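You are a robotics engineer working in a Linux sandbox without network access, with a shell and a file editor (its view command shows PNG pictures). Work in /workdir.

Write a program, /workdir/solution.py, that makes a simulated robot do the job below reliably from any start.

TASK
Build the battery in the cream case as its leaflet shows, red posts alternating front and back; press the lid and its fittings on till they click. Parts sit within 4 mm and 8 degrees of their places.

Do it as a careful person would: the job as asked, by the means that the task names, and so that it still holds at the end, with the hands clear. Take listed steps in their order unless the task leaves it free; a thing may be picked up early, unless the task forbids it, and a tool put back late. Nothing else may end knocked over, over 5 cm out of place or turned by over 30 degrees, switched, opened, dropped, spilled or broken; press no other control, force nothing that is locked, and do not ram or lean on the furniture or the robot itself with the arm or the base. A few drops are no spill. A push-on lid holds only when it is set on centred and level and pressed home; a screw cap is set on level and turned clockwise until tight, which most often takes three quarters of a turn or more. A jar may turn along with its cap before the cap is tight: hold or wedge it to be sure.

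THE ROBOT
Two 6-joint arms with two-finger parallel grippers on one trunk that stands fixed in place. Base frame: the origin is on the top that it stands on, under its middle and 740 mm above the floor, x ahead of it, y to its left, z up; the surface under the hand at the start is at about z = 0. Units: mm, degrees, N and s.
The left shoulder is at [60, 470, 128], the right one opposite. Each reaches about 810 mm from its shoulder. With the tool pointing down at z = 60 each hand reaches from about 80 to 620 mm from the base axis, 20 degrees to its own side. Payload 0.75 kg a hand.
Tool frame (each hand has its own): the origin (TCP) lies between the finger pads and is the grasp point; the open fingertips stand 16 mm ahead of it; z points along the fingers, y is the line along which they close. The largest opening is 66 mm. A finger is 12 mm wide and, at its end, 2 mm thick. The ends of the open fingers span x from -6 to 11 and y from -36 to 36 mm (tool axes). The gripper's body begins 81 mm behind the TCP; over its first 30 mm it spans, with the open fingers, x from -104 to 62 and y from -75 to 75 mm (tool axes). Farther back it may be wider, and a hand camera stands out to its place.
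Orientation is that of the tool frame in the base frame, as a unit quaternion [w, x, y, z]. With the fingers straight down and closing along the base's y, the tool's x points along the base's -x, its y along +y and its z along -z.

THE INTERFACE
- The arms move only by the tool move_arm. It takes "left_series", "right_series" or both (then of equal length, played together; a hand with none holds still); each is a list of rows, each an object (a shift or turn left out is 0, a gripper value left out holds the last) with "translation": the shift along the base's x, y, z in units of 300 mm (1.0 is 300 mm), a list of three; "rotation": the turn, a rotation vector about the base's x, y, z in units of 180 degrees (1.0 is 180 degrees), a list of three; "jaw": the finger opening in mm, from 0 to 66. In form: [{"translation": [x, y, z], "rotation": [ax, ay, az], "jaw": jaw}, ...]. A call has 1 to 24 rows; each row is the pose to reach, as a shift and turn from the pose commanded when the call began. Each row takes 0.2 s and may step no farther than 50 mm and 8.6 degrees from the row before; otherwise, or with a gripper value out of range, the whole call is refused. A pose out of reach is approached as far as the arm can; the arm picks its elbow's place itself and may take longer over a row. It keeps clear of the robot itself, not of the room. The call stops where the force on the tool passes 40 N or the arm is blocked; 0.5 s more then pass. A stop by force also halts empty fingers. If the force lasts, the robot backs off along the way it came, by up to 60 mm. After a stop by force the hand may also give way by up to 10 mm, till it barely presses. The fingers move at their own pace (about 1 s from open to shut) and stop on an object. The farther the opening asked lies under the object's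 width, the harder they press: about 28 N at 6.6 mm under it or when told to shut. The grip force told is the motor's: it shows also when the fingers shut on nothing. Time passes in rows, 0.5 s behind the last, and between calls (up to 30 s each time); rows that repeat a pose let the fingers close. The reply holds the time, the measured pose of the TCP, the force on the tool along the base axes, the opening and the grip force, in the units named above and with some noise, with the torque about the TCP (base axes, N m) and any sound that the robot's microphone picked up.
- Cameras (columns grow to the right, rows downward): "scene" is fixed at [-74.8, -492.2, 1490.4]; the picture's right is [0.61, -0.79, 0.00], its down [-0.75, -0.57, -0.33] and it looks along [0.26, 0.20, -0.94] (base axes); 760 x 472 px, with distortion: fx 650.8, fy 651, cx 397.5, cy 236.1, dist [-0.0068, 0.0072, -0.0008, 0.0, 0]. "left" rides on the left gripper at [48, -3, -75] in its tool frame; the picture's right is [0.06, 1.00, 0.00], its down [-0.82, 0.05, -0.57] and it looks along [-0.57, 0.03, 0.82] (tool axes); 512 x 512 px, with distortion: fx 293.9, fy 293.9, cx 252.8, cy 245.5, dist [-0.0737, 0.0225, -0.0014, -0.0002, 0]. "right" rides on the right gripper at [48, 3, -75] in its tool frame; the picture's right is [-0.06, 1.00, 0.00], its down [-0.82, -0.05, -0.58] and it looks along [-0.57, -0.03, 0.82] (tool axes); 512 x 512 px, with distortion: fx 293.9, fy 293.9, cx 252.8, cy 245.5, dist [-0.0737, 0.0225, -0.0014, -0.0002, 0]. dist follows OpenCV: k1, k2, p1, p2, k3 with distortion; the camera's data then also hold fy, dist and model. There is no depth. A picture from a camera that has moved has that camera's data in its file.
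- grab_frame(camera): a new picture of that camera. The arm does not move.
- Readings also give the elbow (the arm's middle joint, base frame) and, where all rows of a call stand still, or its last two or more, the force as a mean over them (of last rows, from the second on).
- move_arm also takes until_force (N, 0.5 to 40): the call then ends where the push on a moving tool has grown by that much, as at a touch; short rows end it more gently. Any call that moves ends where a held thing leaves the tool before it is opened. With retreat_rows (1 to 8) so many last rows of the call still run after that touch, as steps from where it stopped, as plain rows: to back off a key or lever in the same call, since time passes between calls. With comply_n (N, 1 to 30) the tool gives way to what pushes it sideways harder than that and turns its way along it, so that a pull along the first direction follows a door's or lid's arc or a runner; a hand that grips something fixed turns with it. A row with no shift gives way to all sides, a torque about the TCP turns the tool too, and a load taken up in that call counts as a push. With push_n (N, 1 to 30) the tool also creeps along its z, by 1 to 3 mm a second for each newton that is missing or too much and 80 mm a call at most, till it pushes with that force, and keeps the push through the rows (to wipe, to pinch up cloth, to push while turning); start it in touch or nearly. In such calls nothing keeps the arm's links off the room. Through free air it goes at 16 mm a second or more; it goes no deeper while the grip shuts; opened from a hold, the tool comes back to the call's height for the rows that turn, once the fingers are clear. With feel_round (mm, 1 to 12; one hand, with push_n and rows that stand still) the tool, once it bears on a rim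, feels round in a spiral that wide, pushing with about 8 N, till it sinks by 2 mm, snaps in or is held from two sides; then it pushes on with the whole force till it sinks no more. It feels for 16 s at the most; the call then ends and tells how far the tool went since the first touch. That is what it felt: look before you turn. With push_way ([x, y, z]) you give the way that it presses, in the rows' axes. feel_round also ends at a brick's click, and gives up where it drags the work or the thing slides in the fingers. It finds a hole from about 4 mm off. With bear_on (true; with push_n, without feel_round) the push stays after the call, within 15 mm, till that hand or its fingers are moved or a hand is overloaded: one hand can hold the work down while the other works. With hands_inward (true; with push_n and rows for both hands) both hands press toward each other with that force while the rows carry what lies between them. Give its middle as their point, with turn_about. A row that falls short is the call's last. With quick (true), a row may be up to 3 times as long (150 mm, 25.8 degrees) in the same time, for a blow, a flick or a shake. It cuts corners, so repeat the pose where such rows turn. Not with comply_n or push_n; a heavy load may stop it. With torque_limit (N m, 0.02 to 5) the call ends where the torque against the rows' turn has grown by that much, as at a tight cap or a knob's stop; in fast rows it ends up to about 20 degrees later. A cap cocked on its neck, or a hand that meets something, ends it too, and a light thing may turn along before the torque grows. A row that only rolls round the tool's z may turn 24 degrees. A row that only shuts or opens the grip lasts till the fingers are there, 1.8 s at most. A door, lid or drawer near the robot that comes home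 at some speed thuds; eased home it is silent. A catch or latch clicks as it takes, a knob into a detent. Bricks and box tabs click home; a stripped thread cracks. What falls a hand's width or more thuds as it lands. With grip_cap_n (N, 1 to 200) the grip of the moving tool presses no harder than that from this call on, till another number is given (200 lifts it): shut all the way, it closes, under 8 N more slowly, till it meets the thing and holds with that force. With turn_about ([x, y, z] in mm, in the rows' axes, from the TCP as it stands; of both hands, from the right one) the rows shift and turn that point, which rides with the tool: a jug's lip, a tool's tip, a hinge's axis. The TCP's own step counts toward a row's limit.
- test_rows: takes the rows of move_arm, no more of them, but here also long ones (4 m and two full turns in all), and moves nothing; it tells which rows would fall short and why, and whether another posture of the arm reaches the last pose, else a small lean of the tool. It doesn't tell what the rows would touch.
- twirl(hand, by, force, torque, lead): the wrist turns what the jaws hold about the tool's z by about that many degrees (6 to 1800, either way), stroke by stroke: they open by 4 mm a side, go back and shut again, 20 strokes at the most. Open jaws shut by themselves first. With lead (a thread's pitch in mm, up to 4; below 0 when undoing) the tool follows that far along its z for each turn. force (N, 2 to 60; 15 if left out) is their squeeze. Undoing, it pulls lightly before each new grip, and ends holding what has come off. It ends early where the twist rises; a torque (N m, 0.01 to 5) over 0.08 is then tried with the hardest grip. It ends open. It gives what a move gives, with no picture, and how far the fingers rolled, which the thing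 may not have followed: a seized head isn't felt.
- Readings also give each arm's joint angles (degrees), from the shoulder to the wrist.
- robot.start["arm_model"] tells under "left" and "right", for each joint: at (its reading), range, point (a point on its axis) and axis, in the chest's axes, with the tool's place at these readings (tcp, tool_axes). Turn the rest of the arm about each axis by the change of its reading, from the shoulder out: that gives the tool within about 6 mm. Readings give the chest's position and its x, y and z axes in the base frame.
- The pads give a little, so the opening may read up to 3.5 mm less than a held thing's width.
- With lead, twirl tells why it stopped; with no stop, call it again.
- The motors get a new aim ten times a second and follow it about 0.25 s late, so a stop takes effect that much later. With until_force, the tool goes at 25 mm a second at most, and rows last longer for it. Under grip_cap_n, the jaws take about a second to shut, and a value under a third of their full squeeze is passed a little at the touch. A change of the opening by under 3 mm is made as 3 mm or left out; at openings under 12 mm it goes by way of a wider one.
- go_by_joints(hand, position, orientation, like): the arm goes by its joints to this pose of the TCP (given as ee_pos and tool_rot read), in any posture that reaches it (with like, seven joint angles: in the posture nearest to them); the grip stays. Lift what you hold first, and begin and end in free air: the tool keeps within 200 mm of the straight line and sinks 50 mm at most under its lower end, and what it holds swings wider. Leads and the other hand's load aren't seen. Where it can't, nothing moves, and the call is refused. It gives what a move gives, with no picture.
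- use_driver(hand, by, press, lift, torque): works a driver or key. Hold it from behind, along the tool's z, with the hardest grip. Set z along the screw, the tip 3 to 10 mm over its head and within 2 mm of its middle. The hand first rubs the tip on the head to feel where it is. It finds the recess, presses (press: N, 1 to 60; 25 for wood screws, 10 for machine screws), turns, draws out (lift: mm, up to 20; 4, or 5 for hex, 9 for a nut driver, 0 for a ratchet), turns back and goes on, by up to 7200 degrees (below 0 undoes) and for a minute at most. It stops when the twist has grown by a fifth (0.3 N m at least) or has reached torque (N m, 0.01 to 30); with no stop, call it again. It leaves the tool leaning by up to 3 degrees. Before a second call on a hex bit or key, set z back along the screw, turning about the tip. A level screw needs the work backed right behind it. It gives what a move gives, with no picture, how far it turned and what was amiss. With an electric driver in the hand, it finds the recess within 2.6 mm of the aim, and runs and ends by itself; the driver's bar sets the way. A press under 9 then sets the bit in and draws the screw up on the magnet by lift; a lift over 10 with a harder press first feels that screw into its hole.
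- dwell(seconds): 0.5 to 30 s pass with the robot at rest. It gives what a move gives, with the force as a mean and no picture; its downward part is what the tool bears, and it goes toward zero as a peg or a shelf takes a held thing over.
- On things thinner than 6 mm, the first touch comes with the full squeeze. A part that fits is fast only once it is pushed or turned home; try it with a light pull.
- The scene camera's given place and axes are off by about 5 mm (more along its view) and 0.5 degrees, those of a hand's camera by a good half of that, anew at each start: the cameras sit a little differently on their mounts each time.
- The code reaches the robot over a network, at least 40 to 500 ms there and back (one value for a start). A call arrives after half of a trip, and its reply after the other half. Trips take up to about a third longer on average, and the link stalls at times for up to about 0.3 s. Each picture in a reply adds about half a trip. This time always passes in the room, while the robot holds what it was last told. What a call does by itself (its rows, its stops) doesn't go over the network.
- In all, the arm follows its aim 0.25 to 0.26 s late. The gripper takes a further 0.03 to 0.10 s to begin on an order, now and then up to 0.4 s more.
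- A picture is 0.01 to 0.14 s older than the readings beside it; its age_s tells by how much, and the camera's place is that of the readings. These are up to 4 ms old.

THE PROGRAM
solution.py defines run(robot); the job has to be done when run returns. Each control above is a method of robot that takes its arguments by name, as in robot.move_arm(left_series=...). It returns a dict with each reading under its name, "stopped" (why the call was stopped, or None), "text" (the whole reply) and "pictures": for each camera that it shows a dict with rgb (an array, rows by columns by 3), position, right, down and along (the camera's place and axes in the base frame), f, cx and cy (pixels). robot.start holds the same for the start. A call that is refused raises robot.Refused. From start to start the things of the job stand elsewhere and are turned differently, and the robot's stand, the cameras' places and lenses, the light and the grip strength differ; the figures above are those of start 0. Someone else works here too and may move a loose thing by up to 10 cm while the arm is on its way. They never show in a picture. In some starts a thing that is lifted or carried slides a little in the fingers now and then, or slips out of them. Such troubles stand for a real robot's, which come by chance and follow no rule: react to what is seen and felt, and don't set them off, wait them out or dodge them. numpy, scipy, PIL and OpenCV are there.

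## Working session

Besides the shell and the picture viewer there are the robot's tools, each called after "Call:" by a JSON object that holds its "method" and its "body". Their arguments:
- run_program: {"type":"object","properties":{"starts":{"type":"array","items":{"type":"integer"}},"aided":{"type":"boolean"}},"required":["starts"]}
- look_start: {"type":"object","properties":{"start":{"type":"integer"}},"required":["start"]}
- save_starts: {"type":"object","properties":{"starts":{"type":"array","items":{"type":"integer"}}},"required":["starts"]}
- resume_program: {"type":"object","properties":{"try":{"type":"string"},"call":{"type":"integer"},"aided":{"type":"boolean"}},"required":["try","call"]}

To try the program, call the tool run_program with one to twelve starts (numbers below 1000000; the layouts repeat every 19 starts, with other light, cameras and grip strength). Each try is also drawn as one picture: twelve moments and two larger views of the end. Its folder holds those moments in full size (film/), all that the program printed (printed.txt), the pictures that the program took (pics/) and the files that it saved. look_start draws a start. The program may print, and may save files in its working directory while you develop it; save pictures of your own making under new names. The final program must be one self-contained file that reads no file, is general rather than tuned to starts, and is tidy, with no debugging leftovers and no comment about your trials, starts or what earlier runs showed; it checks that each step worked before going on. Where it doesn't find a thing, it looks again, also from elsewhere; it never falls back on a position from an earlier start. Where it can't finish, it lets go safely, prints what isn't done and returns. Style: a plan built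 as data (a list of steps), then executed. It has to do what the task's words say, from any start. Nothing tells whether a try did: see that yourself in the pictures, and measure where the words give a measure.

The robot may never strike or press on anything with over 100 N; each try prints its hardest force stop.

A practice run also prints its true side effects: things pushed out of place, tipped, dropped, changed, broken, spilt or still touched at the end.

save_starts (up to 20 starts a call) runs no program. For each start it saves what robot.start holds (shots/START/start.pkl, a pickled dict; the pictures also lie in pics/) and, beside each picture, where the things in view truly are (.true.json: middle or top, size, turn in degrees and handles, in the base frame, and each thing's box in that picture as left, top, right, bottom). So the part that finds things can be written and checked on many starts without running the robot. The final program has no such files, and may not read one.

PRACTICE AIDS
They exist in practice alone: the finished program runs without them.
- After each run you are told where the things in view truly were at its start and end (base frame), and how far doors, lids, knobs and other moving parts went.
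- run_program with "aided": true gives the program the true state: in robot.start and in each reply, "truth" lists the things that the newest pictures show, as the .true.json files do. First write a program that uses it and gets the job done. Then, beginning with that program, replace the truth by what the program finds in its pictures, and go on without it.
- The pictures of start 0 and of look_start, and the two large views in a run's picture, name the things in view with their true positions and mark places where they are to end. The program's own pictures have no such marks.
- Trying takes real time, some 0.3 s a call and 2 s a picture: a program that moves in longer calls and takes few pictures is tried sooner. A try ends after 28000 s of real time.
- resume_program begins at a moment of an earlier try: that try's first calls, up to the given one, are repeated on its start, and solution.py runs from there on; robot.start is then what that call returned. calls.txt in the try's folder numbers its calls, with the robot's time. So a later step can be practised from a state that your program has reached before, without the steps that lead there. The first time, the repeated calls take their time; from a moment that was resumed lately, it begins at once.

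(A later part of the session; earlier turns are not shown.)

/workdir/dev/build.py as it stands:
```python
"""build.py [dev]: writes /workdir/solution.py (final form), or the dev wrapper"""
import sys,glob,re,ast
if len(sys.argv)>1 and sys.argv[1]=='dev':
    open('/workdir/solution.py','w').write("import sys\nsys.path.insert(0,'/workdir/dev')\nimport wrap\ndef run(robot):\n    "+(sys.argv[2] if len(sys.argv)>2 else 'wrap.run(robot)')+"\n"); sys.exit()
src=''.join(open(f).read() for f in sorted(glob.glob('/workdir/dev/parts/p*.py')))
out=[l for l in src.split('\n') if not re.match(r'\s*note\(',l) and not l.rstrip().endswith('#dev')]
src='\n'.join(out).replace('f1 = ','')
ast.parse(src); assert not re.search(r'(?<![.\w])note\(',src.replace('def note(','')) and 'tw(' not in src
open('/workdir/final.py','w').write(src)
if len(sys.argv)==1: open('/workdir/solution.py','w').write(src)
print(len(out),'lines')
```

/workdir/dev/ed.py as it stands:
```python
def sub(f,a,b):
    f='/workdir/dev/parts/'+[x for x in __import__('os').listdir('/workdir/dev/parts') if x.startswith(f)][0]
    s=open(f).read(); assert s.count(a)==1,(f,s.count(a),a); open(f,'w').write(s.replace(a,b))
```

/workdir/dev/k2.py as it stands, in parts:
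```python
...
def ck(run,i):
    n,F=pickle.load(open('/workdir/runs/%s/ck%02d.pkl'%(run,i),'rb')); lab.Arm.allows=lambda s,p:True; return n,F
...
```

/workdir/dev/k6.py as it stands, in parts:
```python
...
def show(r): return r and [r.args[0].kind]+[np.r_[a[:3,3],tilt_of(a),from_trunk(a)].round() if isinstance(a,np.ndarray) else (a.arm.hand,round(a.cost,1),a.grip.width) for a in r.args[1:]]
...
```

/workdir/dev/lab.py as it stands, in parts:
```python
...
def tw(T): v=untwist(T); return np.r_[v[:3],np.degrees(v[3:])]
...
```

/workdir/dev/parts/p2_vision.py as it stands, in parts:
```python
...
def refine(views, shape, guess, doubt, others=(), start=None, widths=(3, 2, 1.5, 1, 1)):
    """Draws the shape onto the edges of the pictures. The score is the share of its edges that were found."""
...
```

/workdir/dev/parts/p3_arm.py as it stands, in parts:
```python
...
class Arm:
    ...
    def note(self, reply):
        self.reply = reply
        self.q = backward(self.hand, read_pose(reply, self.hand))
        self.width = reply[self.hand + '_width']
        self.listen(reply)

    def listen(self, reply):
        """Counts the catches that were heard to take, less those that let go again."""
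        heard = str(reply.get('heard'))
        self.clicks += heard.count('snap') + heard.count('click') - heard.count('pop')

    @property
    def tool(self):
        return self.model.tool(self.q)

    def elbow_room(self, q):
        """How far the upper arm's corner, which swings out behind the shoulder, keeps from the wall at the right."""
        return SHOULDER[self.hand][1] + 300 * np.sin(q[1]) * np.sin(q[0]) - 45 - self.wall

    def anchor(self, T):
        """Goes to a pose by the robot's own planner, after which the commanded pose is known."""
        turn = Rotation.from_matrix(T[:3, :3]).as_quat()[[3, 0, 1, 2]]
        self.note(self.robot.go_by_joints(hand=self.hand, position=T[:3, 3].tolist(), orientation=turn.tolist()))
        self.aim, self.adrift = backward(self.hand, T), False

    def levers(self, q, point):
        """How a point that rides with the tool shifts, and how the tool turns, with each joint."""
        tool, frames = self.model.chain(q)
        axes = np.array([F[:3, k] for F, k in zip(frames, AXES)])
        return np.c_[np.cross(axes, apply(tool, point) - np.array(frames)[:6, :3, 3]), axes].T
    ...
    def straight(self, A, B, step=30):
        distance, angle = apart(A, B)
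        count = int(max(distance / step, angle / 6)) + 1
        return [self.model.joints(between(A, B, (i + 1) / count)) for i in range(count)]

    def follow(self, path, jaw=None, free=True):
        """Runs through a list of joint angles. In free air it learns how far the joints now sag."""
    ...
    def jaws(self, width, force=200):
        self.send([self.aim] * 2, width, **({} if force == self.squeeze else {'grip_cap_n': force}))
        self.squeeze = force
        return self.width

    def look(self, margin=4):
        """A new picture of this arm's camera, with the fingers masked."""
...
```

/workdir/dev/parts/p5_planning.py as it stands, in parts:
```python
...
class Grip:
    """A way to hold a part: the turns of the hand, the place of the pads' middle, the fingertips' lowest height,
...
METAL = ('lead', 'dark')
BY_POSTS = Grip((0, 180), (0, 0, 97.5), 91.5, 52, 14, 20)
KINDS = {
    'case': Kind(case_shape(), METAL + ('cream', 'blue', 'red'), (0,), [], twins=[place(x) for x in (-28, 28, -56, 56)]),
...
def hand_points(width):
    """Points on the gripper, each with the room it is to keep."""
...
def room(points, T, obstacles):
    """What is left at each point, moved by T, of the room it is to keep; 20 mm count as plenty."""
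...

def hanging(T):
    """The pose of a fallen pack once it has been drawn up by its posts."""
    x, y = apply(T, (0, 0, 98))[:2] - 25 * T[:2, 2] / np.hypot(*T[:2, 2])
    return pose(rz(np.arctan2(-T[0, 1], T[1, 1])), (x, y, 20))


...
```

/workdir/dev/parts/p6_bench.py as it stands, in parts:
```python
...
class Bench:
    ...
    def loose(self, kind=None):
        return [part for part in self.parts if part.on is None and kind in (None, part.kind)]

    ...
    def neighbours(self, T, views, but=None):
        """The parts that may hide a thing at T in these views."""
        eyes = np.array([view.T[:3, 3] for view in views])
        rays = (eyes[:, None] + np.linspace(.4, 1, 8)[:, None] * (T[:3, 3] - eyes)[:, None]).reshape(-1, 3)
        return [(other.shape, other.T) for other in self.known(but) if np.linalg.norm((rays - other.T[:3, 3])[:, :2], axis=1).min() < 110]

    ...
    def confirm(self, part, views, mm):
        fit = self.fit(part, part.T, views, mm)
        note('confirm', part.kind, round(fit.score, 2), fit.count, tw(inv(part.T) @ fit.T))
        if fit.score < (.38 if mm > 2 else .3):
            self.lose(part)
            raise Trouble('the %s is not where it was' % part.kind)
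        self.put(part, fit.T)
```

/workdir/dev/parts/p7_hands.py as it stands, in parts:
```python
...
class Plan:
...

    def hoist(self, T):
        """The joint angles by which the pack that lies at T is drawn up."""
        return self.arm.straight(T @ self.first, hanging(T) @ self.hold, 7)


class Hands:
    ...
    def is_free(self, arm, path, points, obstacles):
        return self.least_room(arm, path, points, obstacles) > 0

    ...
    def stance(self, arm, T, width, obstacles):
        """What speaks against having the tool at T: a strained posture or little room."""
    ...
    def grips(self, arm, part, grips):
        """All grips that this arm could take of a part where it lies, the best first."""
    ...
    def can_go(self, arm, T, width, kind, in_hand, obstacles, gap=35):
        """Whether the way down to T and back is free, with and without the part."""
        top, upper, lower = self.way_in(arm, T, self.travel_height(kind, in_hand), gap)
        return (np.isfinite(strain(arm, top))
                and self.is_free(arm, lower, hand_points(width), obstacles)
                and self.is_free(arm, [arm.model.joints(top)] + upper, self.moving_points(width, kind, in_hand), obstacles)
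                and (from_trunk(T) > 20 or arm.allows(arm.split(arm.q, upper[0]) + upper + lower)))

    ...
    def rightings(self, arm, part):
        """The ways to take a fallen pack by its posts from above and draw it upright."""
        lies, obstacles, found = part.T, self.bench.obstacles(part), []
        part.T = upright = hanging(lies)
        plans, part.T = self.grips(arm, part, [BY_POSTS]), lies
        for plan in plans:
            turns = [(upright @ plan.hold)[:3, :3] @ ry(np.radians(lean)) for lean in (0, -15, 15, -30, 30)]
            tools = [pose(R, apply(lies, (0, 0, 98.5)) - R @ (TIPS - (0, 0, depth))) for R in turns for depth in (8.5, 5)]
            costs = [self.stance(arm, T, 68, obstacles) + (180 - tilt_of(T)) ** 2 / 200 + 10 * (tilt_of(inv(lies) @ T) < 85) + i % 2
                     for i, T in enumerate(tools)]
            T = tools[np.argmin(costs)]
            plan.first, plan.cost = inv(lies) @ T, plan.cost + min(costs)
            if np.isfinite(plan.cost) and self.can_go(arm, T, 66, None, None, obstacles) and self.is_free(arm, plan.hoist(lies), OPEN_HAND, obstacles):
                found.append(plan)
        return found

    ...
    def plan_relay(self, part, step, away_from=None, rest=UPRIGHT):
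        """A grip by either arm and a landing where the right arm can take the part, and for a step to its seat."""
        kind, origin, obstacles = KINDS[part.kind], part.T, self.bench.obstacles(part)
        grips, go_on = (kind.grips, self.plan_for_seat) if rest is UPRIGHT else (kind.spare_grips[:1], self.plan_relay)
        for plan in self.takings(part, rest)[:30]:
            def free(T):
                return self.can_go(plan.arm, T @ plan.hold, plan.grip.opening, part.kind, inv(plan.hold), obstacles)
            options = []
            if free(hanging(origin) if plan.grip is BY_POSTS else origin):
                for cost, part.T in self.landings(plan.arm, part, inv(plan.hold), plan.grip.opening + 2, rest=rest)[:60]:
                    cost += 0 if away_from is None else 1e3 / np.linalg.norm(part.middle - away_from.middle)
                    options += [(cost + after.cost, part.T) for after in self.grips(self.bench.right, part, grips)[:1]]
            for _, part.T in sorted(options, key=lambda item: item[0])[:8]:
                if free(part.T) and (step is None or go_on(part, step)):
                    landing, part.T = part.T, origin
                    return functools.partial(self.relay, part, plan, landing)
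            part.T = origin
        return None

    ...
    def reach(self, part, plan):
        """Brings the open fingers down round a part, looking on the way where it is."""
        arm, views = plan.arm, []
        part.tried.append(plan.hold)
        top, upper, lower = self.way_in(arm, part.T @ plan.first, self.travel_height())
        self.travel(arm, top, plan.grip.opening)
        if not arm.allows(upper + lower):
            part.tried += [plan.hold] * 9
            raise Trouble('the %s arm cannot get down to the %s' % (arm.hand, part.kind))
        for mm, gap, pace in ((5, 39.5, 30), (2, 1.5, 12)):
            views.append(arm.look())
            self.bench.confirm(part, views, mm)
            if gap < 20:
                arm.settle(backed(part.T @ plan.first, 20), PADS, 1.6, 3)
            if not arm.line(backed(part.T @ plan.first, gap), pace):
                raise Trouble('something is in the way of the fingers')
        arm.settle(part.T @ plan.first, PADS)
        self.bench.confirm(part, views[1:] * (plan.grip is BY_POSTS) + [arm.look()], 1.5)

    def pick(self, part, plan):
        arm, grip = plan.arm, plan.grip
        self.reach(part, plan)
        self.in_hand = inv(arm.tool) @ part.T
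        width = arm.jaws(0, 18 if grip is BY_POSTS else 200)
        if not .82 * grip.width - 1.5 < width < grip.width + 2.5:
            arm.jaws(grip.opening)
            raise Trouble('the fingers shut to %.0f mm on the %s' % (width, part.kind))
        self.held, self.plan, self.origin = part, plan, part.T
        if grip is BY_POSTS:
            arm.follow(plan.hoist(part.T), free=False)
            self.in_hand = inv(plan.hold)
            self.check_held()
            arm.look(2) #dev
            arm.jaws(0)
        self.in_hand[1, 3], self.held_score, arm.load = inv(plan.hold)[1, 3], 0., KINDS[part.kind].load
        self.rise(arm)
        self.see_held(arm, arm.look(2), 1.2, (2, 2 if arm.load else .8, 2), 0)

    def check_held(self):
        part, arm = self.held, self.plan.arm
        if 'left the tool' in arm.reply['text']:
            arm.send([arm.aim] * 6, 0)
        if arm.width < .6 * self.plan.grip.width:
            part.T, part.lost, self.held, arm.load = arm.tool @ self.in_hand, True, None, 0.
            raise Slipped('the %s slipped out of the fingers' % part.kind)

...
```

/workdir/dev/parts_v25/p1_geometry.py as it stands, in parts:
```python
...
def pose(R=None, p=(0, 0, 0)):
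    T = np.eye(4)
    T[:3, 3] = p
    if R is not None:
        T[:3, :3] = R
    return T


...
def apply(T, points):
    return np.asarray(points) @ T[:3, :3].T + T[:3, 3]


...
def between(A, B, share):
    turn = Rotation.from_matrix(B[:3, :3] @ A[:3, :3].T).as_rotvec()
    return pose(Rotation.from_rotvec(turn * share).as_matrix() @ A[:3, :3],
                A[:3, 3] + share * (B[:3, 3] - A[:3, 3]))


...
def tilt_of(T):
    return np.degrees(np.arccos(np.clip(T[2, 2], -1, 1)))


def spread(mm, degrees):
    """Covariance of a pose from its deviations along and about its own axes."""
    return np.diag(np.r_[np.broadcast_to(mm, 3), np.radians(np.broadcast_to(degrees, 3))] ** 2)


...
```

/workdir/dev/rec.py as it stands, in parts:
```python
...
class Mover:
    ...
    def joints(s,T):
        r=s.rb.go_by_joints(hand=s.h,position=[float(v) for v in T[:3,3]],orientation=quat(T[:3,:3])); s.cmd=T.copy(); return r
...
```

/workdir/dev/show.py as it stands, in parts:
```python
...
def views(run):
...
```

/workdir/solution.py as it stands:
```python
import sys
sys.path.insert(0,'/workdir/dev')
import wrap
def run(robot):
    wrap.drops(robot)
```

```bash
cd /workdir/dev; cat parts/p2*
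```

```text
# ---------------------------------------------------------------- shapes, as solids and as edges to be seen

ANY = np.zeros(3)
BRIGHT = np.array([.577, .577, .577])
RED = np.array([.816, -.408, -.408])
GREEN = np.array([-.408, .816, -.408])
BLUE = np.array([-.707, 0, .707])


class Shape:
    """Boxes and upright cylinders, with edge points: place, tangent, outward, colour inside less outside.
    The tint is that colour step along the silhouette."""

    def __init__(self, tint=ANY):
        self.tint = tint
        self.boxes, self.cylinders, self.flanks, self.edges = [], [], [], []

    def edge(self, points, tangent, outward, hue):
        self.edges.append(np.hstack(np.broadcast_arrays(points, tangent, outward, hue)))

    def line(self, a, b, outward, gap, hue=ANY):
        a, b = np.array(a, float), np.array(b, float)
        length = np.linalg.norm(b - a)
        share = np.linspace(0, 1, max(int(length / gap), 2) + 2)[1:-1, None]
        self.edge(a + share * (b - a), (b - a) / length, outward, hue)

    def frame(self, x0, x1, y0, y1, z, gap, hue=ANY):
        for x, y, side in ((x0, y0, -1), (x1, y1, 1)):
            self.line((x0, y, z), (x1, y, z), (0, side, 0), gap, hue)
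            self.line((x, y0, z), (x, y1, z), (side, 0, 0), gap, hue)

    def ring(self, x, y, z, r, count, hue=ANY):
        a = (np.arange(count) + .5) * 2 * np.pi / count
        outward = np.c_[np.cos(a), np.sin(a), 0 * a]
        self.edge(outward * r + (x, y, z), np.c_[-np.sin(a), np.cos(a), 0 * a], outward, hue)

    def box(self, x0, x1, y0, y1, z0, z1, gap=None, top=ANY, foot=True):
        self.boxes.append(((x0, y0, z0), (x1, y1, z1)))
        if gap:
            self.frame(x0, x1, y0, y1, z1, gap, top)
            if foot:
                self.frame(x0, x1, y0, y1, z0, gap)
            for x in (x0, x1):
                for y in (y0, y1):
                    self.line((x, y, z0), (x, y, z1), (x - (x0 + x1) / 2, y - (y0 + y1) / 2, 0), gap)

    def cylinder(self, x, y, r, z0, z1, count=0, top=True, foot=False):
        self.cylinders.append((x, y, r, z0, z1))
        if count:
            self.flanks.append((x, y, r, z0, z1, max(2, int(count * (z1 - z0) / (7 * r)))))
            for z, shown in ((z0, foot), (z1, top)):
                if shown:
                    self.ring(x, y, z, r, count)

    def distance(self, points):
        """How far each point lies outside the solids; below 0 within."""
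        gaps = []
        if self.boxes:
            B = np.array(self.boxes, float)
            gaps.append(np.maximum(B[:, 0] - points[:, None], points[:, None] - B[:, 1]))
        if self.cylinders:
            C, z = np.array(self.cylinders, float), points[:, 2:]
            side = np.linalg.norm(points[:, None, :2] - C[:, :2], axis=2) - C[:, 2]
            gaps.append(np.stack([side, np.maximum(C[:, 3] - z, z - C[:, 4]), side * 0 - 1e3], 2))
        gaps = np.concatenate(gaps, 1)
        return (np.linalg.norm(gaps.clip(0), axis=2) + gaps.max(2).clip(None, 0)).min(1)

    def edge_points(self, eye):
        rows = list(self.edges)
        for x, y, r, z0, z1, count in self.flanks:
            distance = np.hypot(eye[0] - x, eye[1] - y)
            if distance > 1.5 * r:
                for a in np.arctan2(eye[1] - y, eye[0] - x) + np.arccos(r / distance) * np.array([-1, 1]):
                    row = np.tile([x + r * np.cos(a), y + r * np.sin(a), 0, 0, 0, 1, np.cos(a), np.sin(a), 0, 0, 0, 0], (count, 1))
                    row[:, 2] = np.linspace(z0, z1, count + 2)[1:-1]
                    rows.append(row)
        return np.vstack(rows)

    def hides(self, eye, points, grow=-.2, reach=1.):
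        """Whether a solid lies on the ray from the eye to each point (farther, with a reach over 1)."""
        D = points - eye
        D = np.where(abs(D) < 1e-9, 1e-9, D)
        hidden = np.zeros(len(points), bool)
        if self.boxes:
            B = np.array(self.boxes, float)
            a, b = (B[:, 0] - grow - eye) / D[:, None], (B[:, 1] + grow - eye) / D[:, None]
            enter, leave = np.minimum(a, b).max(2), np.maximum(a, b).min(2)
            hidden |= ((enter < leave) & (enter < reach) & (leave > 0)).any(1)
        if self.cylinders:
            C = np.array(self.cylinders, float)
            e = eye[:2] - C[:, :2]
            A, B = (D[:, :2] ** 2).sum(1)[:, None], D[:, :2] @ e.T
            square = B * B - A * ((e * e).sum(1) - (C[:, 2] + grow) ** 2)
            root = np.sqrt(np.maximum(square, 0))
            a, b = (C[:, 3] - grow - eye[2]) / D[:, 2:], (C[:, 4] + grow - eye[2]) / D[:, 2:]
            enter = np.maximum((-B - root) / A, np.minimum(a, b))
            leave = np.minimum((root - B) / A, np.maximum(a, b))
            hidden |= ((square > 0) & (enter < leave) & (enter < reach) & (leave > 0)).any(1)
        return hidden


# A finger in sections along the tool's z: z, x from, x to, and its inner and outer y beyond half the opening.
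FINGER = [(16, -3, 8.5, 0, 2), (0, -9, 14, 1.5, 11), (-20, -17, 20, 3.5, 19), (-45, -26, 30, 6, 26), (-62, -26, 30, 7, 26)]


class View:
    """A picture with its lens and the camera's true pose."""

    def __init__(self, picture, T):
        self.T, self.q, self.hand, self.labels = T, None, None, None
        self.rgb = picture['rgb']
        self.size = np.array(self.rgb.shape[1::-1])
        self.focal = np.array([picture['f'], picture.get('fy', picture['f'])])
        self.centre = np.array([picture['cx'], picture['cy']])
        self.lens = np.array(picture['dist'], float)
        self.masked = np.zeros(self.rgb.shape[:2], np.uint8)

    def project(self, points):
        """Pixels of points given in the camera's frame."""
        z = np.maximum(points[..., 2], 1.)
        x, y = points[..., 0] / z, points[..., 1] / z
        r = np.minimum(x * x + y * y, 4)
        k1, k2, p1, p2, k3 = self.lens
        gain = 1 + r * (k1 + r * (k2 + r * k3))
        return self.centre + self.focal * np.stack([x * gain + 2 * p1 * x * y + p2 * (r + 2 * x * x),
                                                    y * gain + p1 * (r + 2 * y * y) + 2 * p2 * x * y], -1)

    def pixels(self, points):
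        return self.project(apply(inv(self.T), points))

    def rays(self, pixels):
        K = np.array([[self.focal[0], 0, self.centre[0]], [0, self.focal[1], self.centre[1]], [0, 0, 1]])
        flat = cv2.undistortPoints(np.array(pixels, float).reshape(-1, 1, 2), K, self.lens).reshape(-1, 2)
        return np.c_[flat, np.ones(len(flat))] @ self.T[:3, :3].T

    def on_level(self, pixels, z):
        rays = self.rays(pixels)
        return self.T[:3, 3] + rays * (z - self.T[2, 3]) / np.minimum(rays[:, 2:], -.05)

    def shows(self, pixels):
        u, v = np.moveaxis(np.clip(np.round(pixels), 0, self.size - 1).astype(int), -1, 0)
        return (pixels > 3).all(-1) & (pixels < self.size - 4).all(-1) & (self.masked[v, u] == 0)

    def mask_fingers(self, eye, width, margin):
        for side in (-1, 1):
            for pair in zip(FINGER, FINGER[1:]):
                corners = [(x, side * (width / 2 + y), z) for z, x0, x1, y0, y1 in pair for x in (x0, x1) for y in (y0, y1)]
                corners = apply(inv(eye), corners)
                pixels = self.project(corners) if corners[:, 2].min() > 25 else self.centre + .9 * self.focal * corners[:, :2] / np.maximum(corners[:, 2:], 3)
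                cv2.fillConvexPoly(self.masked, cv2.convexHull(np.round(pixels).astype(np.int32)), 1)
        self.masked = cv2.dilate(self.masked, cv2.getStructuringElement(cv2.MORPH_ELLIPSE, (2 * margin + 1,) * 2))


def sample(image, pixels):
    grid = pixels.reshape(len(pixels), -1, 2).astype(np.float32)
    found = cv2.remap(image, grid[..., 0], grid[..., 1], cv2.INTER_LINEAR, borderMode=cv2.BORDER_REPLICATE)
    return found.reshape(pixels.shape[:-1] + image.shape[2:]).astype(np.float32)


# ---------------------------------------------------------------- fitting a shape to pictures

def outline(view, shape, T, others=()):
    """The edge points that the view should show: places, pixels, outward normals and colour steps."""
    seen = inv(view.T) @ T
    eye = inv(seen)[:3, 3]
    rows = shape.edge_points(eye)
    points = apply(seen, rows[:, :3])
    rows = rows[(points[:, 2] > 20) & view.shows(view.project(points))]
    rows = rows[~shape.hides(eye, rows[:, :3])]
    for other, where in others:
        relative = inv(where) @ T
        rows = rows[~other.hides(apply(relative, eye), apply(relative, rows[:, :3]), grow=.7)]
    ray = rows[:, :3] - eye
    across = np.cross(ray / np.linalg.norm(ray, axis=1, keepdims=True), rows[:, 3:6])
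    length = np.linalg.norm(across, axis=1)
    rows, across = rows[length > .2], (across / (length[:, None] + 1e-9))[length > .2]
    places, hues = rows[:, :3], rows[:, 9:]
    across *= np.where((across * rows[:, 6:9]).sum(1) < 0, -1, 1)[:, None]
    before, behind = (shape.hides(eye, places + step * across, grow=0, reach=9.) for step in (.4, -.4))
    rim = (before != behind) & ~hues.any(1)
    hues = np.where(rim[:, None], shape.tint, hues)
    across[rim & before] *= -1
    pixels = view.project(apply(seen, places))
    along = view.project(apply(seen, places + .1 * rows[:, 3:6])) - pixels
    normals = np.c_[along[:, 1], -along[:, 0]] / (np.linalg.norm(along, axis=1, keepdims=True) + 1e-12)
    normals *= np.sign(((view.project(apply(seen, places + .1 * across)) - pixels) * normals).sum(1))[:, None]
    return places, pixels, normals, hues


def nearest_steps(view, pixels, normals, hues, width):
    """For each edge point, how far along its normal the picture has a fitting step, and how clear that is."""
    offsets = np.arange(-int(2 * width) - 2, int(2 * width) + 2.1, .5)
    grid = pixels[:, None] + offsets[:, None] * normals[:, None]
    along = np.c_[-normals[:, 1], normals[:, 0]][:, None]
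    colours = cv2.GaussianBlur(sum(sample(view.rgb, grid + k * along) for k in (-1, 0, 1)) / 3, (7, 1), 1.2)
    steps = (colours[:, :-4] - colours[:, 4:]) / 2
    strength = np.where(hues.any(1)[:, None], (steps * hues[:, None]).sum(2), np.linalg.norm(steps, axis=2))
    a, b, c = strength[:, :-2], strength[:, 1:-1], strength[:, 2:]
    contrast = np.maximum(b, 0) / (colours[:, 3:-3].mean(2) + 30)
    merit = ((b >= a) & (b > c) & (contrast > .012)) * contrast / (contrast + .05) * np.exp(-.5 * (offsets[3:-3] / width) ** 2)
    best = np.arange(len(merit)), merit.argmax(1)
    a, b, c, contrast = a[best], b[best], c[best], contrast[best]
    return (offsets[3:-3][best[1]] + .25 * (a - c) / np.minimum(a - 2 * b + c, -1e-6),
            (merit[best] > 0) * contrast / (contrast + .03))


class Fit:
    def __init__(self, T, covariance, score, count):
        self.T, self.covariance, self.score, self.count = T, covariance, score, count
        self.evidence = (score - .35) * count


def refine(views, shape, guess, doubt, others=(), start=None, widths=(3, 2, 1.5, 1, 1)):
    """Draws the shape onto the edges of the pictures. The score is the share of its edges that were found."""
    T, firm = guess if start is None else start, np.linalg.inv(doubt)
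    for width in widths:
        found = []
        for view in views:
            places, pixels, normals, hues = outline(view, shape, T, others)
            if len(places):
                seen = inv(view.T) @ T
                slope = np.stack([((view.project(apply(seen, places + .01 * axis)) - pixels) * normals).sum(1) / .01
                                  for axis in np.eye(3)], 1)
                found.append(np.column_stack([slope, np.cross(places, slope), *nearest_steps(view, pixels, normals, hues, width)]))
        if sum(map(len, found)) < 8:
            return Fit(guess, doubt, 0, 0)
        found = np.vstack(found)
        J, offset, clear = found[:, :6], found[:, 6], found[:, 7]
        step, pull = np.zeros(6), firm @ untwist(inv(guess) @ T)
        for _ in range(3):
            weight = clear / (1 + ((offset - J @ step) / (.6 * width)) ** 2) ** 2
            H = J.T @ (weight[:, None] * J) + firm
            step = np.linalg.solve(H, J.T @ (weight * offset) - pull)
        T = T @ twist(step)
    return Fit(T, np.linalg.inv(H), (clear * (abs(offset - J @ step) < 1)).mean(), len(found))


def search(views, shape, guess, doubt, others=(), tries=1200, seed=0):
    """Tries many poses around a guess, coarse to fine, and gives the one whose edges lie best."""
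    rng, edges = np.random.default_rng(seed), []
    for view in views:
        places, _, normals, hues = outline(view, shape, guess, others)
        chosen = rng.permutation(len(places))[:int(140 / len(views) ** .6)]
        if len(chosen) >= 8:
            edges.append((view, places[chosen], normals[chosen].astype(np.float32), hues[chosen].astype(np.float32)))
    root, middle, scatter, best = np.linalg.cholesky(doubt), np.zeros(6), np.eye(6), np.zeros((1, 6))
    for blur in (3, 2, 1.5, 1) if edges else ():
        draws = middle + rng.standard_normal((tries, 6)) @ scatter.T
        draws[0] = middle
        moves, steps = draws @ root.T, []
        turns = Rotation.from_rotvec(moves[:, 3:]).as_matrix().transpose(0, 2, 1)
        for view, places, normals, hues in edges:
            image = cv2.GaussianBlur(view.rgb.astype(np.float32), (0, 0), blur)
            scale = blur / 8 / (image @ np.full((3, 1), 1 / 3, np.float32) + 30)
            pixels = view.project(apply(inv(view.T) @ guess, places @ turns + moves[:, None, :3]).astype(np.float32))
            du, dv = (sample(cv2.Sobel(image, -1, *order) * scale, pixels) for order in ((1, 0), (0, 1)))
            inward = -du * normals[:, :1] - dv * normals[:, 1:]
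            askew = np.linalg.norm(dv * normals[:, :1] - du * normals[:, 1:], axis=2)
            steps.append(np.where(hues.any(1), (inward * hues).sum(2) - .3 * askew, np.linalg.norm(inward, axis=2) - askew).clip(0))
        steps = np.hstack(steps)
        best = draws[np.argsort(.004 * (draws ** 2).sum(1) - (steps / (steps + .06)).mean(1))[:15]]
        middle = best[:3].mean(0)
        scatter = np.linalg.cholesky(.04 * (best - middle).T @ (best - middle) + .03 * scatter @ scatter.T + 1e-6 * np.eye(6))
    return guess @ twist(root @ best[0])


def locate(views, shape, guess, doubt, others=(), good=.6, searches=2, widths=(3, 2, 1.5, 1, 1)):
    """Refines a guess and, while that fits badly, searches around it."""
    best = refine(views, shape, guess, doubt, others, widths=widths)
    for seed in range(searches):
        if best.score >= good:
            break
        start = search(views[-4:], shape, guess, doubt, others, seed=seed)
        best = max(best, refine(views, shape, guess, doubt, others, start), key=lambda fit: fit.score)
    return best
```

```bash
cd /workdir/dev; cat parts/p6a*; sed -n 38,96p parts/p4*; cat k2.py k4.py k6.py n.sh
```

```text
# ---------------------------------------------------------------- finding things in pictures

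def level_grid(x0, x1, y0, y1, z, cell):
    """Points of a level plane; rows run along y, columns along x."""
    x, y = np.meshgrid(np.arange(x0, x1, cell), np.arange(y0, y1, cell))
    return np.stack([x, y, 0 * x + z], -1).astype(np.float32)


def rim_template(yaw, scale, cell):
    half = int(104 / cell)
    x, y, _ = np.moveaxis(level_grid(-half * cell, (half + 1) * cell, -half * cell, (half + 1) * cell, 0, cell) @ rz(np.radians(yaw)), -1, 0) / scale
    across = np.minimum(abs(abs(x)[..., None] - (0, 28, 56, 84)).min(2), abs(abs(y) - 39.5))
    outside = np.maximum(abs(x) - 84, abs(y) - 39.5).clip(0)
    lines = np.exp(-.5 * (np.maximum(across, outside) / 3) ** 2)
    near = outside < 8
    lines = (lines - lines[near].mean()) * near
    return (lines / abs(lines).sum()).astype(np.float32)


def find_case(view, cell=2.5):
    """The open case in one picture, by the bright lines of its rim; either end may be taken for +."""
    x, y, _ = view.on_level([(253, 140)], 92)[0]
    grid = level_grid(x - 260, x + 260, y - 260, y + 260, 92, cell)
    pixels = view.pixels(grid)
    white = np.log(sample(cv2.GaussianBlur(view.rgb.min(2), (0, 0), .8), pixels) + 20)
    ridges = cv2.morphologyEx(white, cv2.MORPH_TOPHAT, cv2.getStructuringElement(cv2.MORPH_ELLIPSE, (5, 5)))
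    ridges = (ridges / (ridges + .15) * view.shows(pixels)).astype(np.float32)
    peaks = []
    for yaw in range(0, 180, 4):
        for scale in (.95, 1, 1.05):
            match = cv2.filter2D(ridges, -1, rim_template(yaw, scale, cell), borderType=cv2.BORDER_CONSTANT)
            peaks.append((match.max(), match.argmax(), yaw, scale))
    best, tried = Fit(np.eye(4), None, 0, 0), []
    doubt = carried(spread((2.5, 2.5, 6), (3, 3, 1.5)), place(z=92))
    for _, index, yaw, scale in sorted(peaks, reverse=True):
        rim = view.T[:3, 3] + (grid.reshape(-1, 3)[index] - view.T[:3, 3]) / scale
        if best.score > .7 or len(tried) == 4:
            break
        if all(np.linalg.norm(rim - other) > 14 for other in tried):
            tried.append(rim)
            fit = locate([view], KINDS['case'].shape, place(*rim - (0, 0, 92), yaw), doubt, good=.72)
            for fit in [fit] + [refine([view], KINDS['case'].shape, fit.T @ place(x), doubt) for x in (-28, 28)]:
                best = fit if fit.evidence > best.evidence and fit.count > 150 else best
    return best


def sight_case(view, guess):
    """The open case near a guess or anywhere else in the picture. A fit that is off by one cell also looks fair."""
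    shape, doubt = KINDS['case'].shape, carried(spread(3, 1.2), place(z=92))
    fit = locate([view], shape, guess, doubt, good=.7, searches=1)
    fit = max([fit] + [refine([view], shape, fit.T @ place(x), doubt) for x in (-28, 28)], key=lambda fit: fit.evidence)
    if fit.score < .78:
        fit = max(fit, find_case(view), key=lambda fit: fit.evidence)
    return fit if fit.T[:3, 0] @ guess[:3, 0] > 0 else Fit(fit.T @ place(yaw=180), fit.covariance, fit.score, fit.count)


def label_side(views, T):
    """Above 0 where the case's blue label and red + are on the side -y of T, below 0 where they are on the other."""
    def patch(xs, zs):
        return np.array([(x, -40.8, z) for x in xs for z in zs])
    patches = patch(range(-40, 41, 5), (24, 30, 36, 57)), patch((-76, -62), (60, 74)), patch(range(-40, 41, 10), (64, 84))
    evidence = 0
    for way, face in ((1, T), (-1, T @ place(yaw=180))):
        found = []
        for view in views:
            eye, pixels = apply(inv(face), view.T[:3, 3]), [view.pixels(apply(face, points)) for points in patches]
            if -eye[1] - 41 > .2 * np.linalg.norm(eye) and view.shows(np.vstack(pixels)).all():
                label, plus, plain = (np.log(sample(view.rgb, at) + 10).mean(0) for at in pixels)
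                found.append((label - plain) @ BLUE + (plus - plain) @ RED)
        if found:
            evidence += way * (max(found) - .18)
    return evidence


# Each colour as its lead in green and in blue over the mat's, in logarithms of the camera's values.
SHADES = {'mat': [(0, 0)], 'wood': [(-.05, -.5), (-.03, -.25)], 'cream': [(-.04, -.045)], 'lead': [(-.065, .055)], 'dark': [],
          'red': [(-.46, -.72), (-.3, -.42)], 'yellow': [(.3, -.85), (.17, -.55)], 'blue': [(-.11, .62), (-.1, .42)],
          'green': [(.3, .13), (.19, .08)]}
COLOURS = list(SHADES)


def chroma(view):
    logs = np.log(cv2.GaussianBlur(view.rgb.astype(np.float32), (0, 0), 1.) + 4)
    return logs @ np.float32([GREEN, BLUE, BRIGHT * .577]).T


def mat_colour(views):
    """The commonest colour of the bench, in the pictures of one camera."""
    grid, found = level_grid(100, 500, -560, 400, 0, 8).reshape(-1, 3), []
    for view in views:
        pixels = view.pixels(grid)
        found.append(sample(chroma(view), pixels)[view.shows(pixels), :2])
    counts, green, blue = np.histogram2d(*np.vstack(found).T, bins=120, range=((-.3, .3), (-.3, .3)))
    i, j = np.unravel_index(cv2.GaussianBlur(counts, (0, 0), 2).argmax(), counts.shape)
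    return np.array([green[i], blue[j]]) + .0025


def colour_labels(view, mat):
    """The index in COLOURS of each pixel; one more than the last where the fingers are."""
    values = chroma(view) - np.float32([*mat, 0])
    shades = [(index, shade) for index, name in enumerate(COLOURS) for shade in SHADES[name]]
    nearest = np.argmin([(values[..., 0] - g) ** 2 + (values[..., 1] - b) ** 2 for _, (g, b) in shades], 0)
    labels = np.uint8([index for index, _ in shades])[nearest]
    light = values[..., 2]
    usual = np.percentile(light[view.masked == 0], 65)
    labels[(light < usual - 1.25) & np.isin(labels, [COLOURS.index(name) for name in ('mat', 'cream', 'lead')])] = COLOURS.index('dark')
    labels[view.masked > 0] = len(COLOURS)
    return labels


class Chart:
    """For each cell of the space over the bench, how many pictures show which colour along a ray through it.
    A cell within a part shows that part's colour from everywhere; one through which the mat is seen is empty."""

    CELL, LAYER = 2., 6.

    def __init__(self, views, mats, x0=-40, x1=640, y0=-760, y1=420):
        self.views, self.origin = views, np.array([x0, y0, self.LAYER / 2])
        blocks = level_grid(x0 + 1.5 * self.CELL, x1, y0 + 1.5 * self.CELL, y1, 0, 4 * self.CELL)
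        self.votes = np.zeros((19, 4 * blocks.shape[0], 4 * blocks.shape[1], len(COLOURS)), np.uint8)
        self.floor = level_grid(x0, x0 + self.CELL * self.votes.shape[2], y0, y0 + self.CELL * self.votes.shape[1], 0, self.CELL)
        one_hot = np.eye(len(COLOURS) + 1, len(COLOURS), dtype=np.uint8)
        for view in views:
            if view.labels is None:
                view.labels = colour_labels(view, mats[view.hand])
            near = np.linalg.norm(blocks - view.T[:3, 3], axis=2) < 540
            left, top, wide, high = cv2.boundingRect(near.astype(np.uint8))
            window = blocks[top:top + high, left:left + wide]
            for layer, votes in enumerate(self.votes if wide else ()):
                pixels = view.pixels(window + (0, 0, (layer + .5) * self.LAYER)).clip(-500, 1000).astype(np.float32)
                seen = cv2.remap(view.labels, cv2.resize(pixels, None, fx=4, fy=4), None, cv2.INTER_NEAREST, borderValue=len(COLOURS))
                votes[4 * top:4 * (top + high), 4 * left:4 * (left + wide)] += one_hot.take(seen, 0)

    def count(self, colours, layers=slice(None)):
        return sum(self.votes[layers, ..., COLOURS.index(name)] for name in colours)

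    def share(self, colours):
        """How surely each cell is filled with one of these colours, from 0 to 1."""
        pro, ground = self.count(colours).astype(np.float32), self.count(('mat', 'wood'))
        return pro / (.7 * pro + 1.2 * ground + .3 * self.count(COLOURS) + .4)

    def cells(self, x, y, z):
        return tuple(np.round((value - origin) / step).astype(int).clip(0, size - 1) for value, origin, step, size
                     in zip((z, y, x), self.origin[::-1], (self.LAYER, self.CELL, self.CELL), self.votes.shape))

    def covered(self, things, margin):
        """The floor's cells under these things, or within a margin of them."""
        mask = np.zeros(self.floor.shape[:2], bool)
        for shape, T, span in things:
            near = np.linalg.norm(self.floor - T[:3, 3], axis=2) < span + margin
            mask[near] |= shape.distance(apply(inv(T), self.floor[near] + (0, 0, 10))) < margin
        return mask

    def candidates(self, kind, rest, free):
        """The poses on the free floor, best first, in which a part resting so would fill cells of its colours,
        with others around."""
        rng, span = np.random.default_rng(0), np.abs(apply(rest, kind.points)).max(0) + 14
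        points = rng.uniform(-1, 1, (9000, 3)) * span
        points[:, 2] = (abs(points[:, 2]) // self.LAYER + .5) * self.LAYER
        points = points[(points[:, 2] > rest[2, 3] * (rest[2, 2] > .9)) & (points[:, 2] < 112)]
        depth = kind.shape.distance(apply(inv(rest), points))
        inside, around = points[(depth < -1) & (depth > -9)], points[(depth > 3) & (depth < 11)]
        share, red = self.share(kind.colours) * free, self.share(('red',))

        def merit(spots, samples):
            def mean(volume, points):
                c, s = np.cos(np.radians(spots[:, 2:])), np.sin(np.radians(spots[:, 2:]))
                x, y, z = points.T
                return volume[self.cells(spots[:, :1] + c * x - s * y, spots[:, 1:2] + s * x + c * y, z)].mean(1)
            mark = 0 if kind.mark is None else .4 * (mean(red, apply(rest, kind.mark + np.outer((-5, 0, 5), (1, 0, 0)))) - .5)
            return mean(share, inside[:samples]) - mean(share, around[:samples]) + mark

        stride = 1 + int(span[:2].max() / 45)
        level = share[self.cells(0, 0, apply(rest, kind.middle)[2])[0]]
        rows, columns = np.nonzero(((level > .45) & (cv2.blur(level, (int(span[:2].max() * 1.2),) * 2) < level - .12))[::stride, ::stride])
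        seeds = np.c_[columns, rows] * stride * self.CELL + self.origin[:2]
        period = 1 if kind.round and rest[2, 2] ** 2 > .9 else 360 // len(kind.turns) if rest[2, 2] > .9 else 360
        yaws = np.arange(0, period, 9)
        scores = np.array([merit(np.c_[seeds, np.full(len(seeds), yaw)], 60) for yaw in yaws])
        while True:
            scores[:, ~free[rows * stride, columns * stride]] = -1
            if not scores.size or scores.max() < .2:
                return
            turn, seed = np.unravel_index(scores.argmax(), scores.shape)
            first = spot = np.r_[seeds[seed], yaws[turn]]
            for scatter in (1, 1, .5, .25):
                spots = spot + rng.standard_normal((120, 3)) * scatter * (2 * stride, 2 * stride, 8 * (period > 1))
                values = merit(spots, 400)
                spot = spots[np.argsort(-values)[:5]].mean(0)
            yield values.max(), place(spot[0], spot[1], 0, spot[2]) @ rest
            for x, y, yaw in (first, spot):
                alike = abs((yaws - yaw + period / 2) % period - period / 2) < 30
                scores[np.ix_(alike, np.hypot(*(seeds - (x, y)).T) < .55 * span[:2].min())] = -1

    def best_views(self, kind, T, count=6, within=1500):
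        """The nearest pictures that hold most of a part."""
        points = apply(T, kind.points[::3])
        ranks = [np.linalg.norm(view.T[:3, 3] - points.mean(0)) / (view.shows(view.pixels(points)).mean() + .01) ** 2 for view in self.views]
        return [self.views[i] for i in np.argsort(ranks)[:count][::-1] if ranks[i] < within]
        shape.cylinder(0, y, 6.8, 82.8, 87.8)
        shape.ring(0, y, 87.8, 6.8, 14)
        shape.cylinder(0, y, 4, 87.8, 102.5, 14)
    return shape


def link_shape():
    shape = Shape()
    shape.box(-23, 23, -8.5, 8.5, 0, 10, 2.5)
    for x in (-14, 14):
        shape.ring(x, 0, 10, 5, 22)
    return shape


def pillar_shape():
    shape = Shape()
    shape.cylinder(0, 0, 7.7, 0, 19, 24, top=False, foot=True)
    shape.cylinder(0, 0, 7.4, 19, 38, 24)
    shape.cylinder(0, 0, 5.7, 38, 40)
    shape.ring(0, 0, 40, 5.7, 14)
    shape.ring(0, 0, 0, 5, 18, -BRIGHT)
    return shape


def lid_shape():
    """The red ring is at -x; both rings are at -y."""
    shape = Shape(BLUE)
    shape.box(-89, 89, -44.5, 44.5, 0, 26.9, 5)
    shape.box(-84, 84, -4, 22, 26.9, 39, 5, foot=False)
    shape.cylinder(14, -26, 9, 26.9, 37, 18)
    shape.ring(14, -26, 37, 5.5, 16, -BRIGHT)
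    for x in CELL_X:
        shape.ring(x, 9, 39, 5.8, 16, -BRIGHT)
    shape.ring(-70, -POST_Y, 27.2, 13.4, 24, RED)
    shape.ring(-70, -POST_Y, 27.2, 9.6, 20, -RED)
    shape.ring(70, -POST_Y, 27.2, 13.4, 24, -BLUE)
    return shape


def eye_shape():
    shape = Shape((-.55, .58, -.6))
    shape.cylinder(0, 0, 4.7, 0, 8, 14, top=False, foot=True)
    shape.cylinder(0, 0, 8.3, 8, 17, 30, foot=True)
    return shape


def strip_shape():
    shape = Shape((.4, .25, -.88))
    shape.box(-39, 39, -9, 9, 8, 20, 2.5)
    for x in (-28, 0, 28):
        shape.cylinder(x, 0, 5, 0, 8)
    return shape


def cap_shape(tint, radius):
    shape = Shape(tint)
    shape.cylinder(0, 0, radius, 0, 23, 36, foot=True)
    shape.ring(0, 0, 0, 8.6, 28)
    return shape
from lab import *
import lab
def ck(run,i):
    n,F=pickle.load(open('/workdir/runs/%s/ck%02d.pkl'%(run,i),'rb')); lab.Arm.allows=lambda s,p:True; return n,F
if __name__=='__main__':
    i=int(sys.argv[2]); n,F=ck(sys.argv[1],i)
    for p in F.bench.loose(PLAN[i].kind):
        print(n,p.lost,tw(p.T))
        for pl in (F.plan_for_seat,F.plan_relay,F.plan_push):
            t=time.time(); r=pl(p,PLAN[i]); print('  ',pl.__name__,r and [np.r_[a[:3,3],tilt_of(a),from_trunk(a)] if isinstance(a,np.ndarray) else (a.arm.hand,round(a.cost,1)) for a in getattr(r,'args',[0,r])[1:]],round(time.time()-t,1))
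from lab import *
import lab
lab.Arm.allows=lambda s,p:True
def end(run): return pickle.load(open('/workdir/runs/%s/ckend.pkl'%run,'rb'))[1]
def why(F,arm,T,w,part):
    q=arm.model.joints(T); H=hand_points(w); obs=F.bench.obstacles(part); names=['table','wall','leaf']+[p.kind for p in F.bench.known(part)]
    r=[room(H,T,[o]) for o in obs]; i=int(np.argmin([x.min() for x in r]))
    return np.degrees(q).round(),'strain %.1f %.1f'%(strain(arm,T),strain(arm,shifted(T,z=35))),names[i],r[i].min().round(1),H[r[i].argmin(),:3].round(),'trunk %.0f'%from_trunk(T)
if __name__=='__main__':
    F=end('025_start15'); p=F.bench.loose('pack')[0]; arm=F.bench.left; print(tw(p.T)); k=KINDS['pack']
    G=F.grips(arm,p,k.grips+k.spare_grips); print(len(G))
    for pl in G:
        T=p.T@pl.hold; top,up,lo=F.way_in(arm,T,F.travel_height('pack',inv(pl.hold)))
        print(pl.grip.width,tilt_of(T).round(),*why(F,arm,T,pl.grip.opening,p),F.can_go(arm,T,pl.grip.opening,'pack',inv(pl.hold),F.bench.obstacles(p)),top[:3,3].round(),strain(arm,top),len(F.landings(arm,p,inv(pl.hold),68)))
    print([(q.kind,q.T[:2,3].round()) for q in F.bench.known(p) if np.linalg.norm(q.T[:3,3]-p.T[:3,3])<200])
    F=end('025_start11'); p=F.bench.loose('pack')[0]; print(tw(p.T),apply(p.T,(0,0,98)))
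    for arm in (F.bench.right,F.bench.left):
        for hold,c in k.grips[0].holds[4:6]:
            U=tipped_up(p.T)@hold; print(arm.hand,'U',*why(F,arm,U,68,p))
            for lean in (0,-30,30):
                R=U[:3,:3]@ry(np.radians(lean)); print('   ',lean,*why(F,arm,pose(R,apply(p.T,(0,0,98.5))-R@PADS),68,p))
    F=end('025_start6'); p=F.bench.loose('link')[0]; r=F.plan_push(p,PLAN[10]); print(tw(p.T),tw(F.bench.fixtures[1][1]),r and [(a[:3,3],from_trunk(a)) for a in r.args[1:]])
    print([ (i,r['text'][-60:]) for i,(n,k,r) in enumerate(load('/workdir/runs/025_start6/log.pkl')) if n=='test_rows' and i>570][:4])
from k4 import *
def show(r): return r and [r.args[0].kind]+[np.r_[a[:3,3],tilt_of(a),from_trunk(a)].round() if isinstance(a,np.ndarray) else (a.arm.hand,round(a.cost,1),a.grip.width) for a in r.args[1:]]
if __name__=='__main__':
  F=end('025_start6'); p=F.bench.loose('link')[0]; lab.Arm.allows=lambda s,path:from_trunk(s.model.tool(path[-1]))>14
  for pl in (F.plan_push,F.plan_clearing):
    t=time.time(); r=pl(p,PLAN[10]); print(time.time()-t, show(r))
  q=[q for q in F.bench.known(p) if np.linalg.norm(q.T[:3,3]-p.T[:3,3])<130][0]; print([(round(x.cost,1),round(from_trunk(q.T@x.hold))) for x in F.takings(q)[:8]]); q.lost=True; print(show(F.plan_push(p,PLAN[10])))
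  F=end('025_start11'); p=F.bench.loose('pack')[0]; t=time.time(); print(show(F.plan_push(p,PLAN[5])),time.time()-t)
awk -v a=$2 -v b=$3 '$1>=a && $1<=b' /workdir/runs/$1/notes.txt | grep -v "${4:-find\|base}" | sed 's/  */ /g' | cut -c1-150
```

```bash
cd /workdir/dev; cp -r parts parts_v28; cat > e81.py <<'EOF'
from ed import sub
sub('p5',"BY_POSTS = Grip((0, 180), (0, 0, 97.5), 91.5, 52, 14, 20)\n","")
sub('p5','''def hanging(T):
    """The pose of a fallen pack once it has been drawn up by its posts."""
    x, y = apply(T, (0, 0, 98))[:2] - 25 * T[:2, 2] / np.hypot(*T[:2, 2])
    return pose(rz(np.arctan2(-T[0, 1], T[1, 1])), (x, y, 20))
''','''def tipped(T, tilt=0., lift=14.):
    """The pose of a fallen pack once it has been tipped up over its lower edge to that tilt, and lifted."""
    side = np.sign(T[2, 0])
    R, edge = rz(np.arctan2(-T[0, 1], T[1, 1])) @ ry(-side * np.radians(tilt)), (-11.5 * side, 0, 0)
    return pose(R, apply(T, edge) - R @ edge + (0, 0, lift))
''')
sub('p7','''    def hoist(self, T):
        """The joint angles by which the pack that lies at T is drawn up."""
        return self.arm.straight(T @ self.first, hanging(T) @ self.hold, 7)
''','''    @property
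    def rights(self):
        return self.first is not self.hold

    def arcs(self, T):
        """The joint angles by which the pack that lies at T is tipped up on its foot, and those that swing it upright."""
        first, last = self.first @ pose(p=PADS), self.hold @ pose(p=PADS)
        tools = [tipped(T, np.interp(share, (0, 1), (tilt_of(T), 20)), 0) @ between(first, last, share) @ pose(p=-PADS)
                 for share in np.linspace(0, 1, 15)[1:]]
        return [self.arm.model.joints(tool) for tool in tools], self.arm.straight(tools[-1], tipped(T) @ self.hold, 9)
''')
sub('p7','''        """The ways to take a fallen pack by its posts from above and draw it upright."""
        lies, obstacles, found = part.T, self.bench.obstacles(part), []
        part.T = upright = hanging(lies)
        plans, part.T = self.grips(arm, part, [BY_POSTS]), lies
        for plan in plans:
            turns = [(upright @ plan.hold)[:3, :3] @ ry(np.radians(lean)) for lean in (0, -15, 15, -30, 30)]
            tools = [pose(R, apply(lies, (0, 0, 98.5)) - R @ (TIPS - (0, 0, depth))) for R in turns for depth in (8.5, 5)]
            costs = [self.stance(arm, T, 68, obstacles) + (180 - tilt_of(T)) ** 2 / 200 + 10 * (tilt_of(inv(lies) @ T) < 85) + i % 2
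                     for i, T in enumerate(tools)]
            T = tools[np.argmin(costs)]
            plan.first, plan.cost = inv(lies) @ T, plan.cost + min(costs)
            if np.isfinite(plan.cost) and self.can_go(arm, T, 66, None, None, obstacles) and self.is_free(arm, plan.hoist(lies), OPEN_HAND, obstacles):
                found.append(plan)
''','''        """The ways to take a fallen pack by its straps from above and tip it upright."""
        lies, obstacles, found = part.T, self.bench.obstacles(part), []
        part.T = upright = tipped(lies)
        plans, part.T = self.grips(arm, part, KINDS['pack'].grips), lies
        for plan in plans:
            turns = [(upright @ plan.hold)[:3, :3] @ ry(np.radians(lean)) for lean in range(-40, 41, 10)]
            tools = [pose(R, apply(lies, (0, 0, 85)) - R @ PADS) for R in turns]
            costs = [self.stance(arm, T, 68, obstacles) + (180 - tilt_of(T)) ** 2 / 400 + max(112 - tilt_of(inv(lies) @ T), 0) ** 2 / 50
                     if tilt_of(inv(lies) @ T) > 88 else np.inf for T in tools]
            T = tools[np.argmin(costs)]
            plan.first, plan.cost = inv(lies) @ T, plan.cost + min(costs)
            if (np.isfinite(plan.cost) and self.can_go(arm, T, 66, None, None, obstacles)
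                    and all(self.is_free(arm, arc, OPEN_HAND, obstacles) for arc in plan.arcs(lies))):
                found.append(plan)
''')
sub('p7',"if free(hanging(origin) if plan.grip is BY_POSTS else origin):","if free(tipped(origin) if plan.rights else origin):")
sub('p7',"views[1:] * (plan.grip is BY_POSTS) +","views[1:] * plan.rights +")
sub('p7',"width = arm.jaws(0, 18 if grip is BY_POSTS else 200)","width = arm.jaws(0, 11 if plan.rights else 200)")
sub('p7','''        if grip is BY_POSTS:
            arm.follow(plan.hoist(part.T), free=False)
            self.in_hand = inv(plan.hold)
            self.check_held()
            arm.look(2) #dev
            arm.jaws(0)
''','''        for arc in plan.arcs(part.T) if plan.rights else ():
            arm.follow(arc, free=False)
            self.in_hand = inv(plan.hold)
            self.check_held()
            arm.look(2) #dev
            arm.jaws(0)
''')
sub('p6_','''        fit = self.fit(part, part.T, views, mm)
        note('confirm', part.kind, round(fit.score, 2), fit.count, tw(inv(part.T) @ fit.T))
        if fit.score < (.38 if mm > 2 else .3):
''','''        """Notes where exactly these pictures show a part; the last of them has to show it by itself."""
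        fit = self.fit(part, part.T, views, mm)
        last = refine(views[-1:], part.shape, fit.T, spread(.7, .1), self.neighbours(fit.T, views, part), widths=(1.5, 1))
        note('confirm', part.kind, round(fit.score, 2), fit.count, round(last.score, 2), last.count, tw(inv(part.T) @ fit.T))
        if fit.score < (.38 if mm > 2 else .3) or (last.count > 30 and last.score < .28):
''')
EOF
python3 e81.py; cat > r1.py <<'EOF'
from k2 import *
from k6 import show
for run,i in (('027_start15',4),('027_start11',5),('028_start15',4)):
    n,F=ck(run,i)
    for p in F.bench.loose('pack'):
        if tilt_of(p.T)>30:
            t=time.time(); r=F.plan_relay(p,PLAN[i]); pl=r.args[1]
            print(run,n,tw(p.T),show(r),'rel',tilt_of(pl.first),tilt_of(p.T@pl.first),tilt_of(pl.hold),time.time()-t, room(hand_points(66),p.T@pl.first,[p.solid]).min())
EOF
python3 r1.py; ls ../runs | tail -15; grep STEP ../runs/027_start11/notes.txt | head -8
```

```text
027_start15 292 [307.   138.45  18.71 -52.76 -68.65 -79.98] ['pack', ('left', np.float64(0.3), 58), array([152., -24.,   0.,   0.,  27.])] rel 112.00678458713524 169.99999999999991 180.0 3.4024062156677246 1.5268961529295098
027_start11 388 [209.5  237.21  10.41 -56.89  66.75  66.39] ['pack', ('left', np.float64(0.6), 58), array([168., -24.,   0.,   0.,  55.])] rel 108.4503343714132 170.00000000000006 180.0 3.52116322517395 2.977964524085934
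028_start15 377 [287.32 125.    11.9  -52.71 -66.73 -62.31] ['pack', ('left', np.float64(0.3), 58), array([152., -24.,   0.,   0.,  27.])] rel 110.15358774350652 169.99999999999997 180.0 3.0092978477478027 2.966267514034712
028_start15 377 [ 108.71 -152.11   11.63   63.62   68.7   -50.56] ['pack', ('right', np.float64(1.5), 58), array([  24., -152.,    0.,    0.,   29.])] rel 110.39886094199069 160.00000000000003 169.99999999999997 3.791551351547241 1.6525144423489126
025_start6
025_start9
026_start6
027_start11
027_start13
027_start15
027_start16
027_start17
027_start18
027_start5
027_start9
028_start1
028_start10
028_start11
028_start15
 129  184 STEP 0 pack in cell 1 cpu 66
 162  260 STEP 1 pack in cell 3 cpu 67
 213  337 STEP 2 pack in cell 5 cpu 74
 277  427 STEP 3 pack in cell 2 cpu 79
 333  508 STEP 4 pack in cell 4 cpu 84
 388  587 STEP 5 pack in cell 6 cpu 88
 482  719 STEP 6 link from cell 1 to 2 cpu 98
 520  772 STEP 7 link from cell 3 to 4 cpu 99
```

```bash
cd /workdir/dev; python3 build.py dev "wrap.resume(robot,'028_start15',4,5)"; cat ../solution.py
```

```text
import sys
sys.path.insert(0,'/workdir/dev')
import wrap
def run(robot):
    wrap.resume(robot,'028_start15',4,5)
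```

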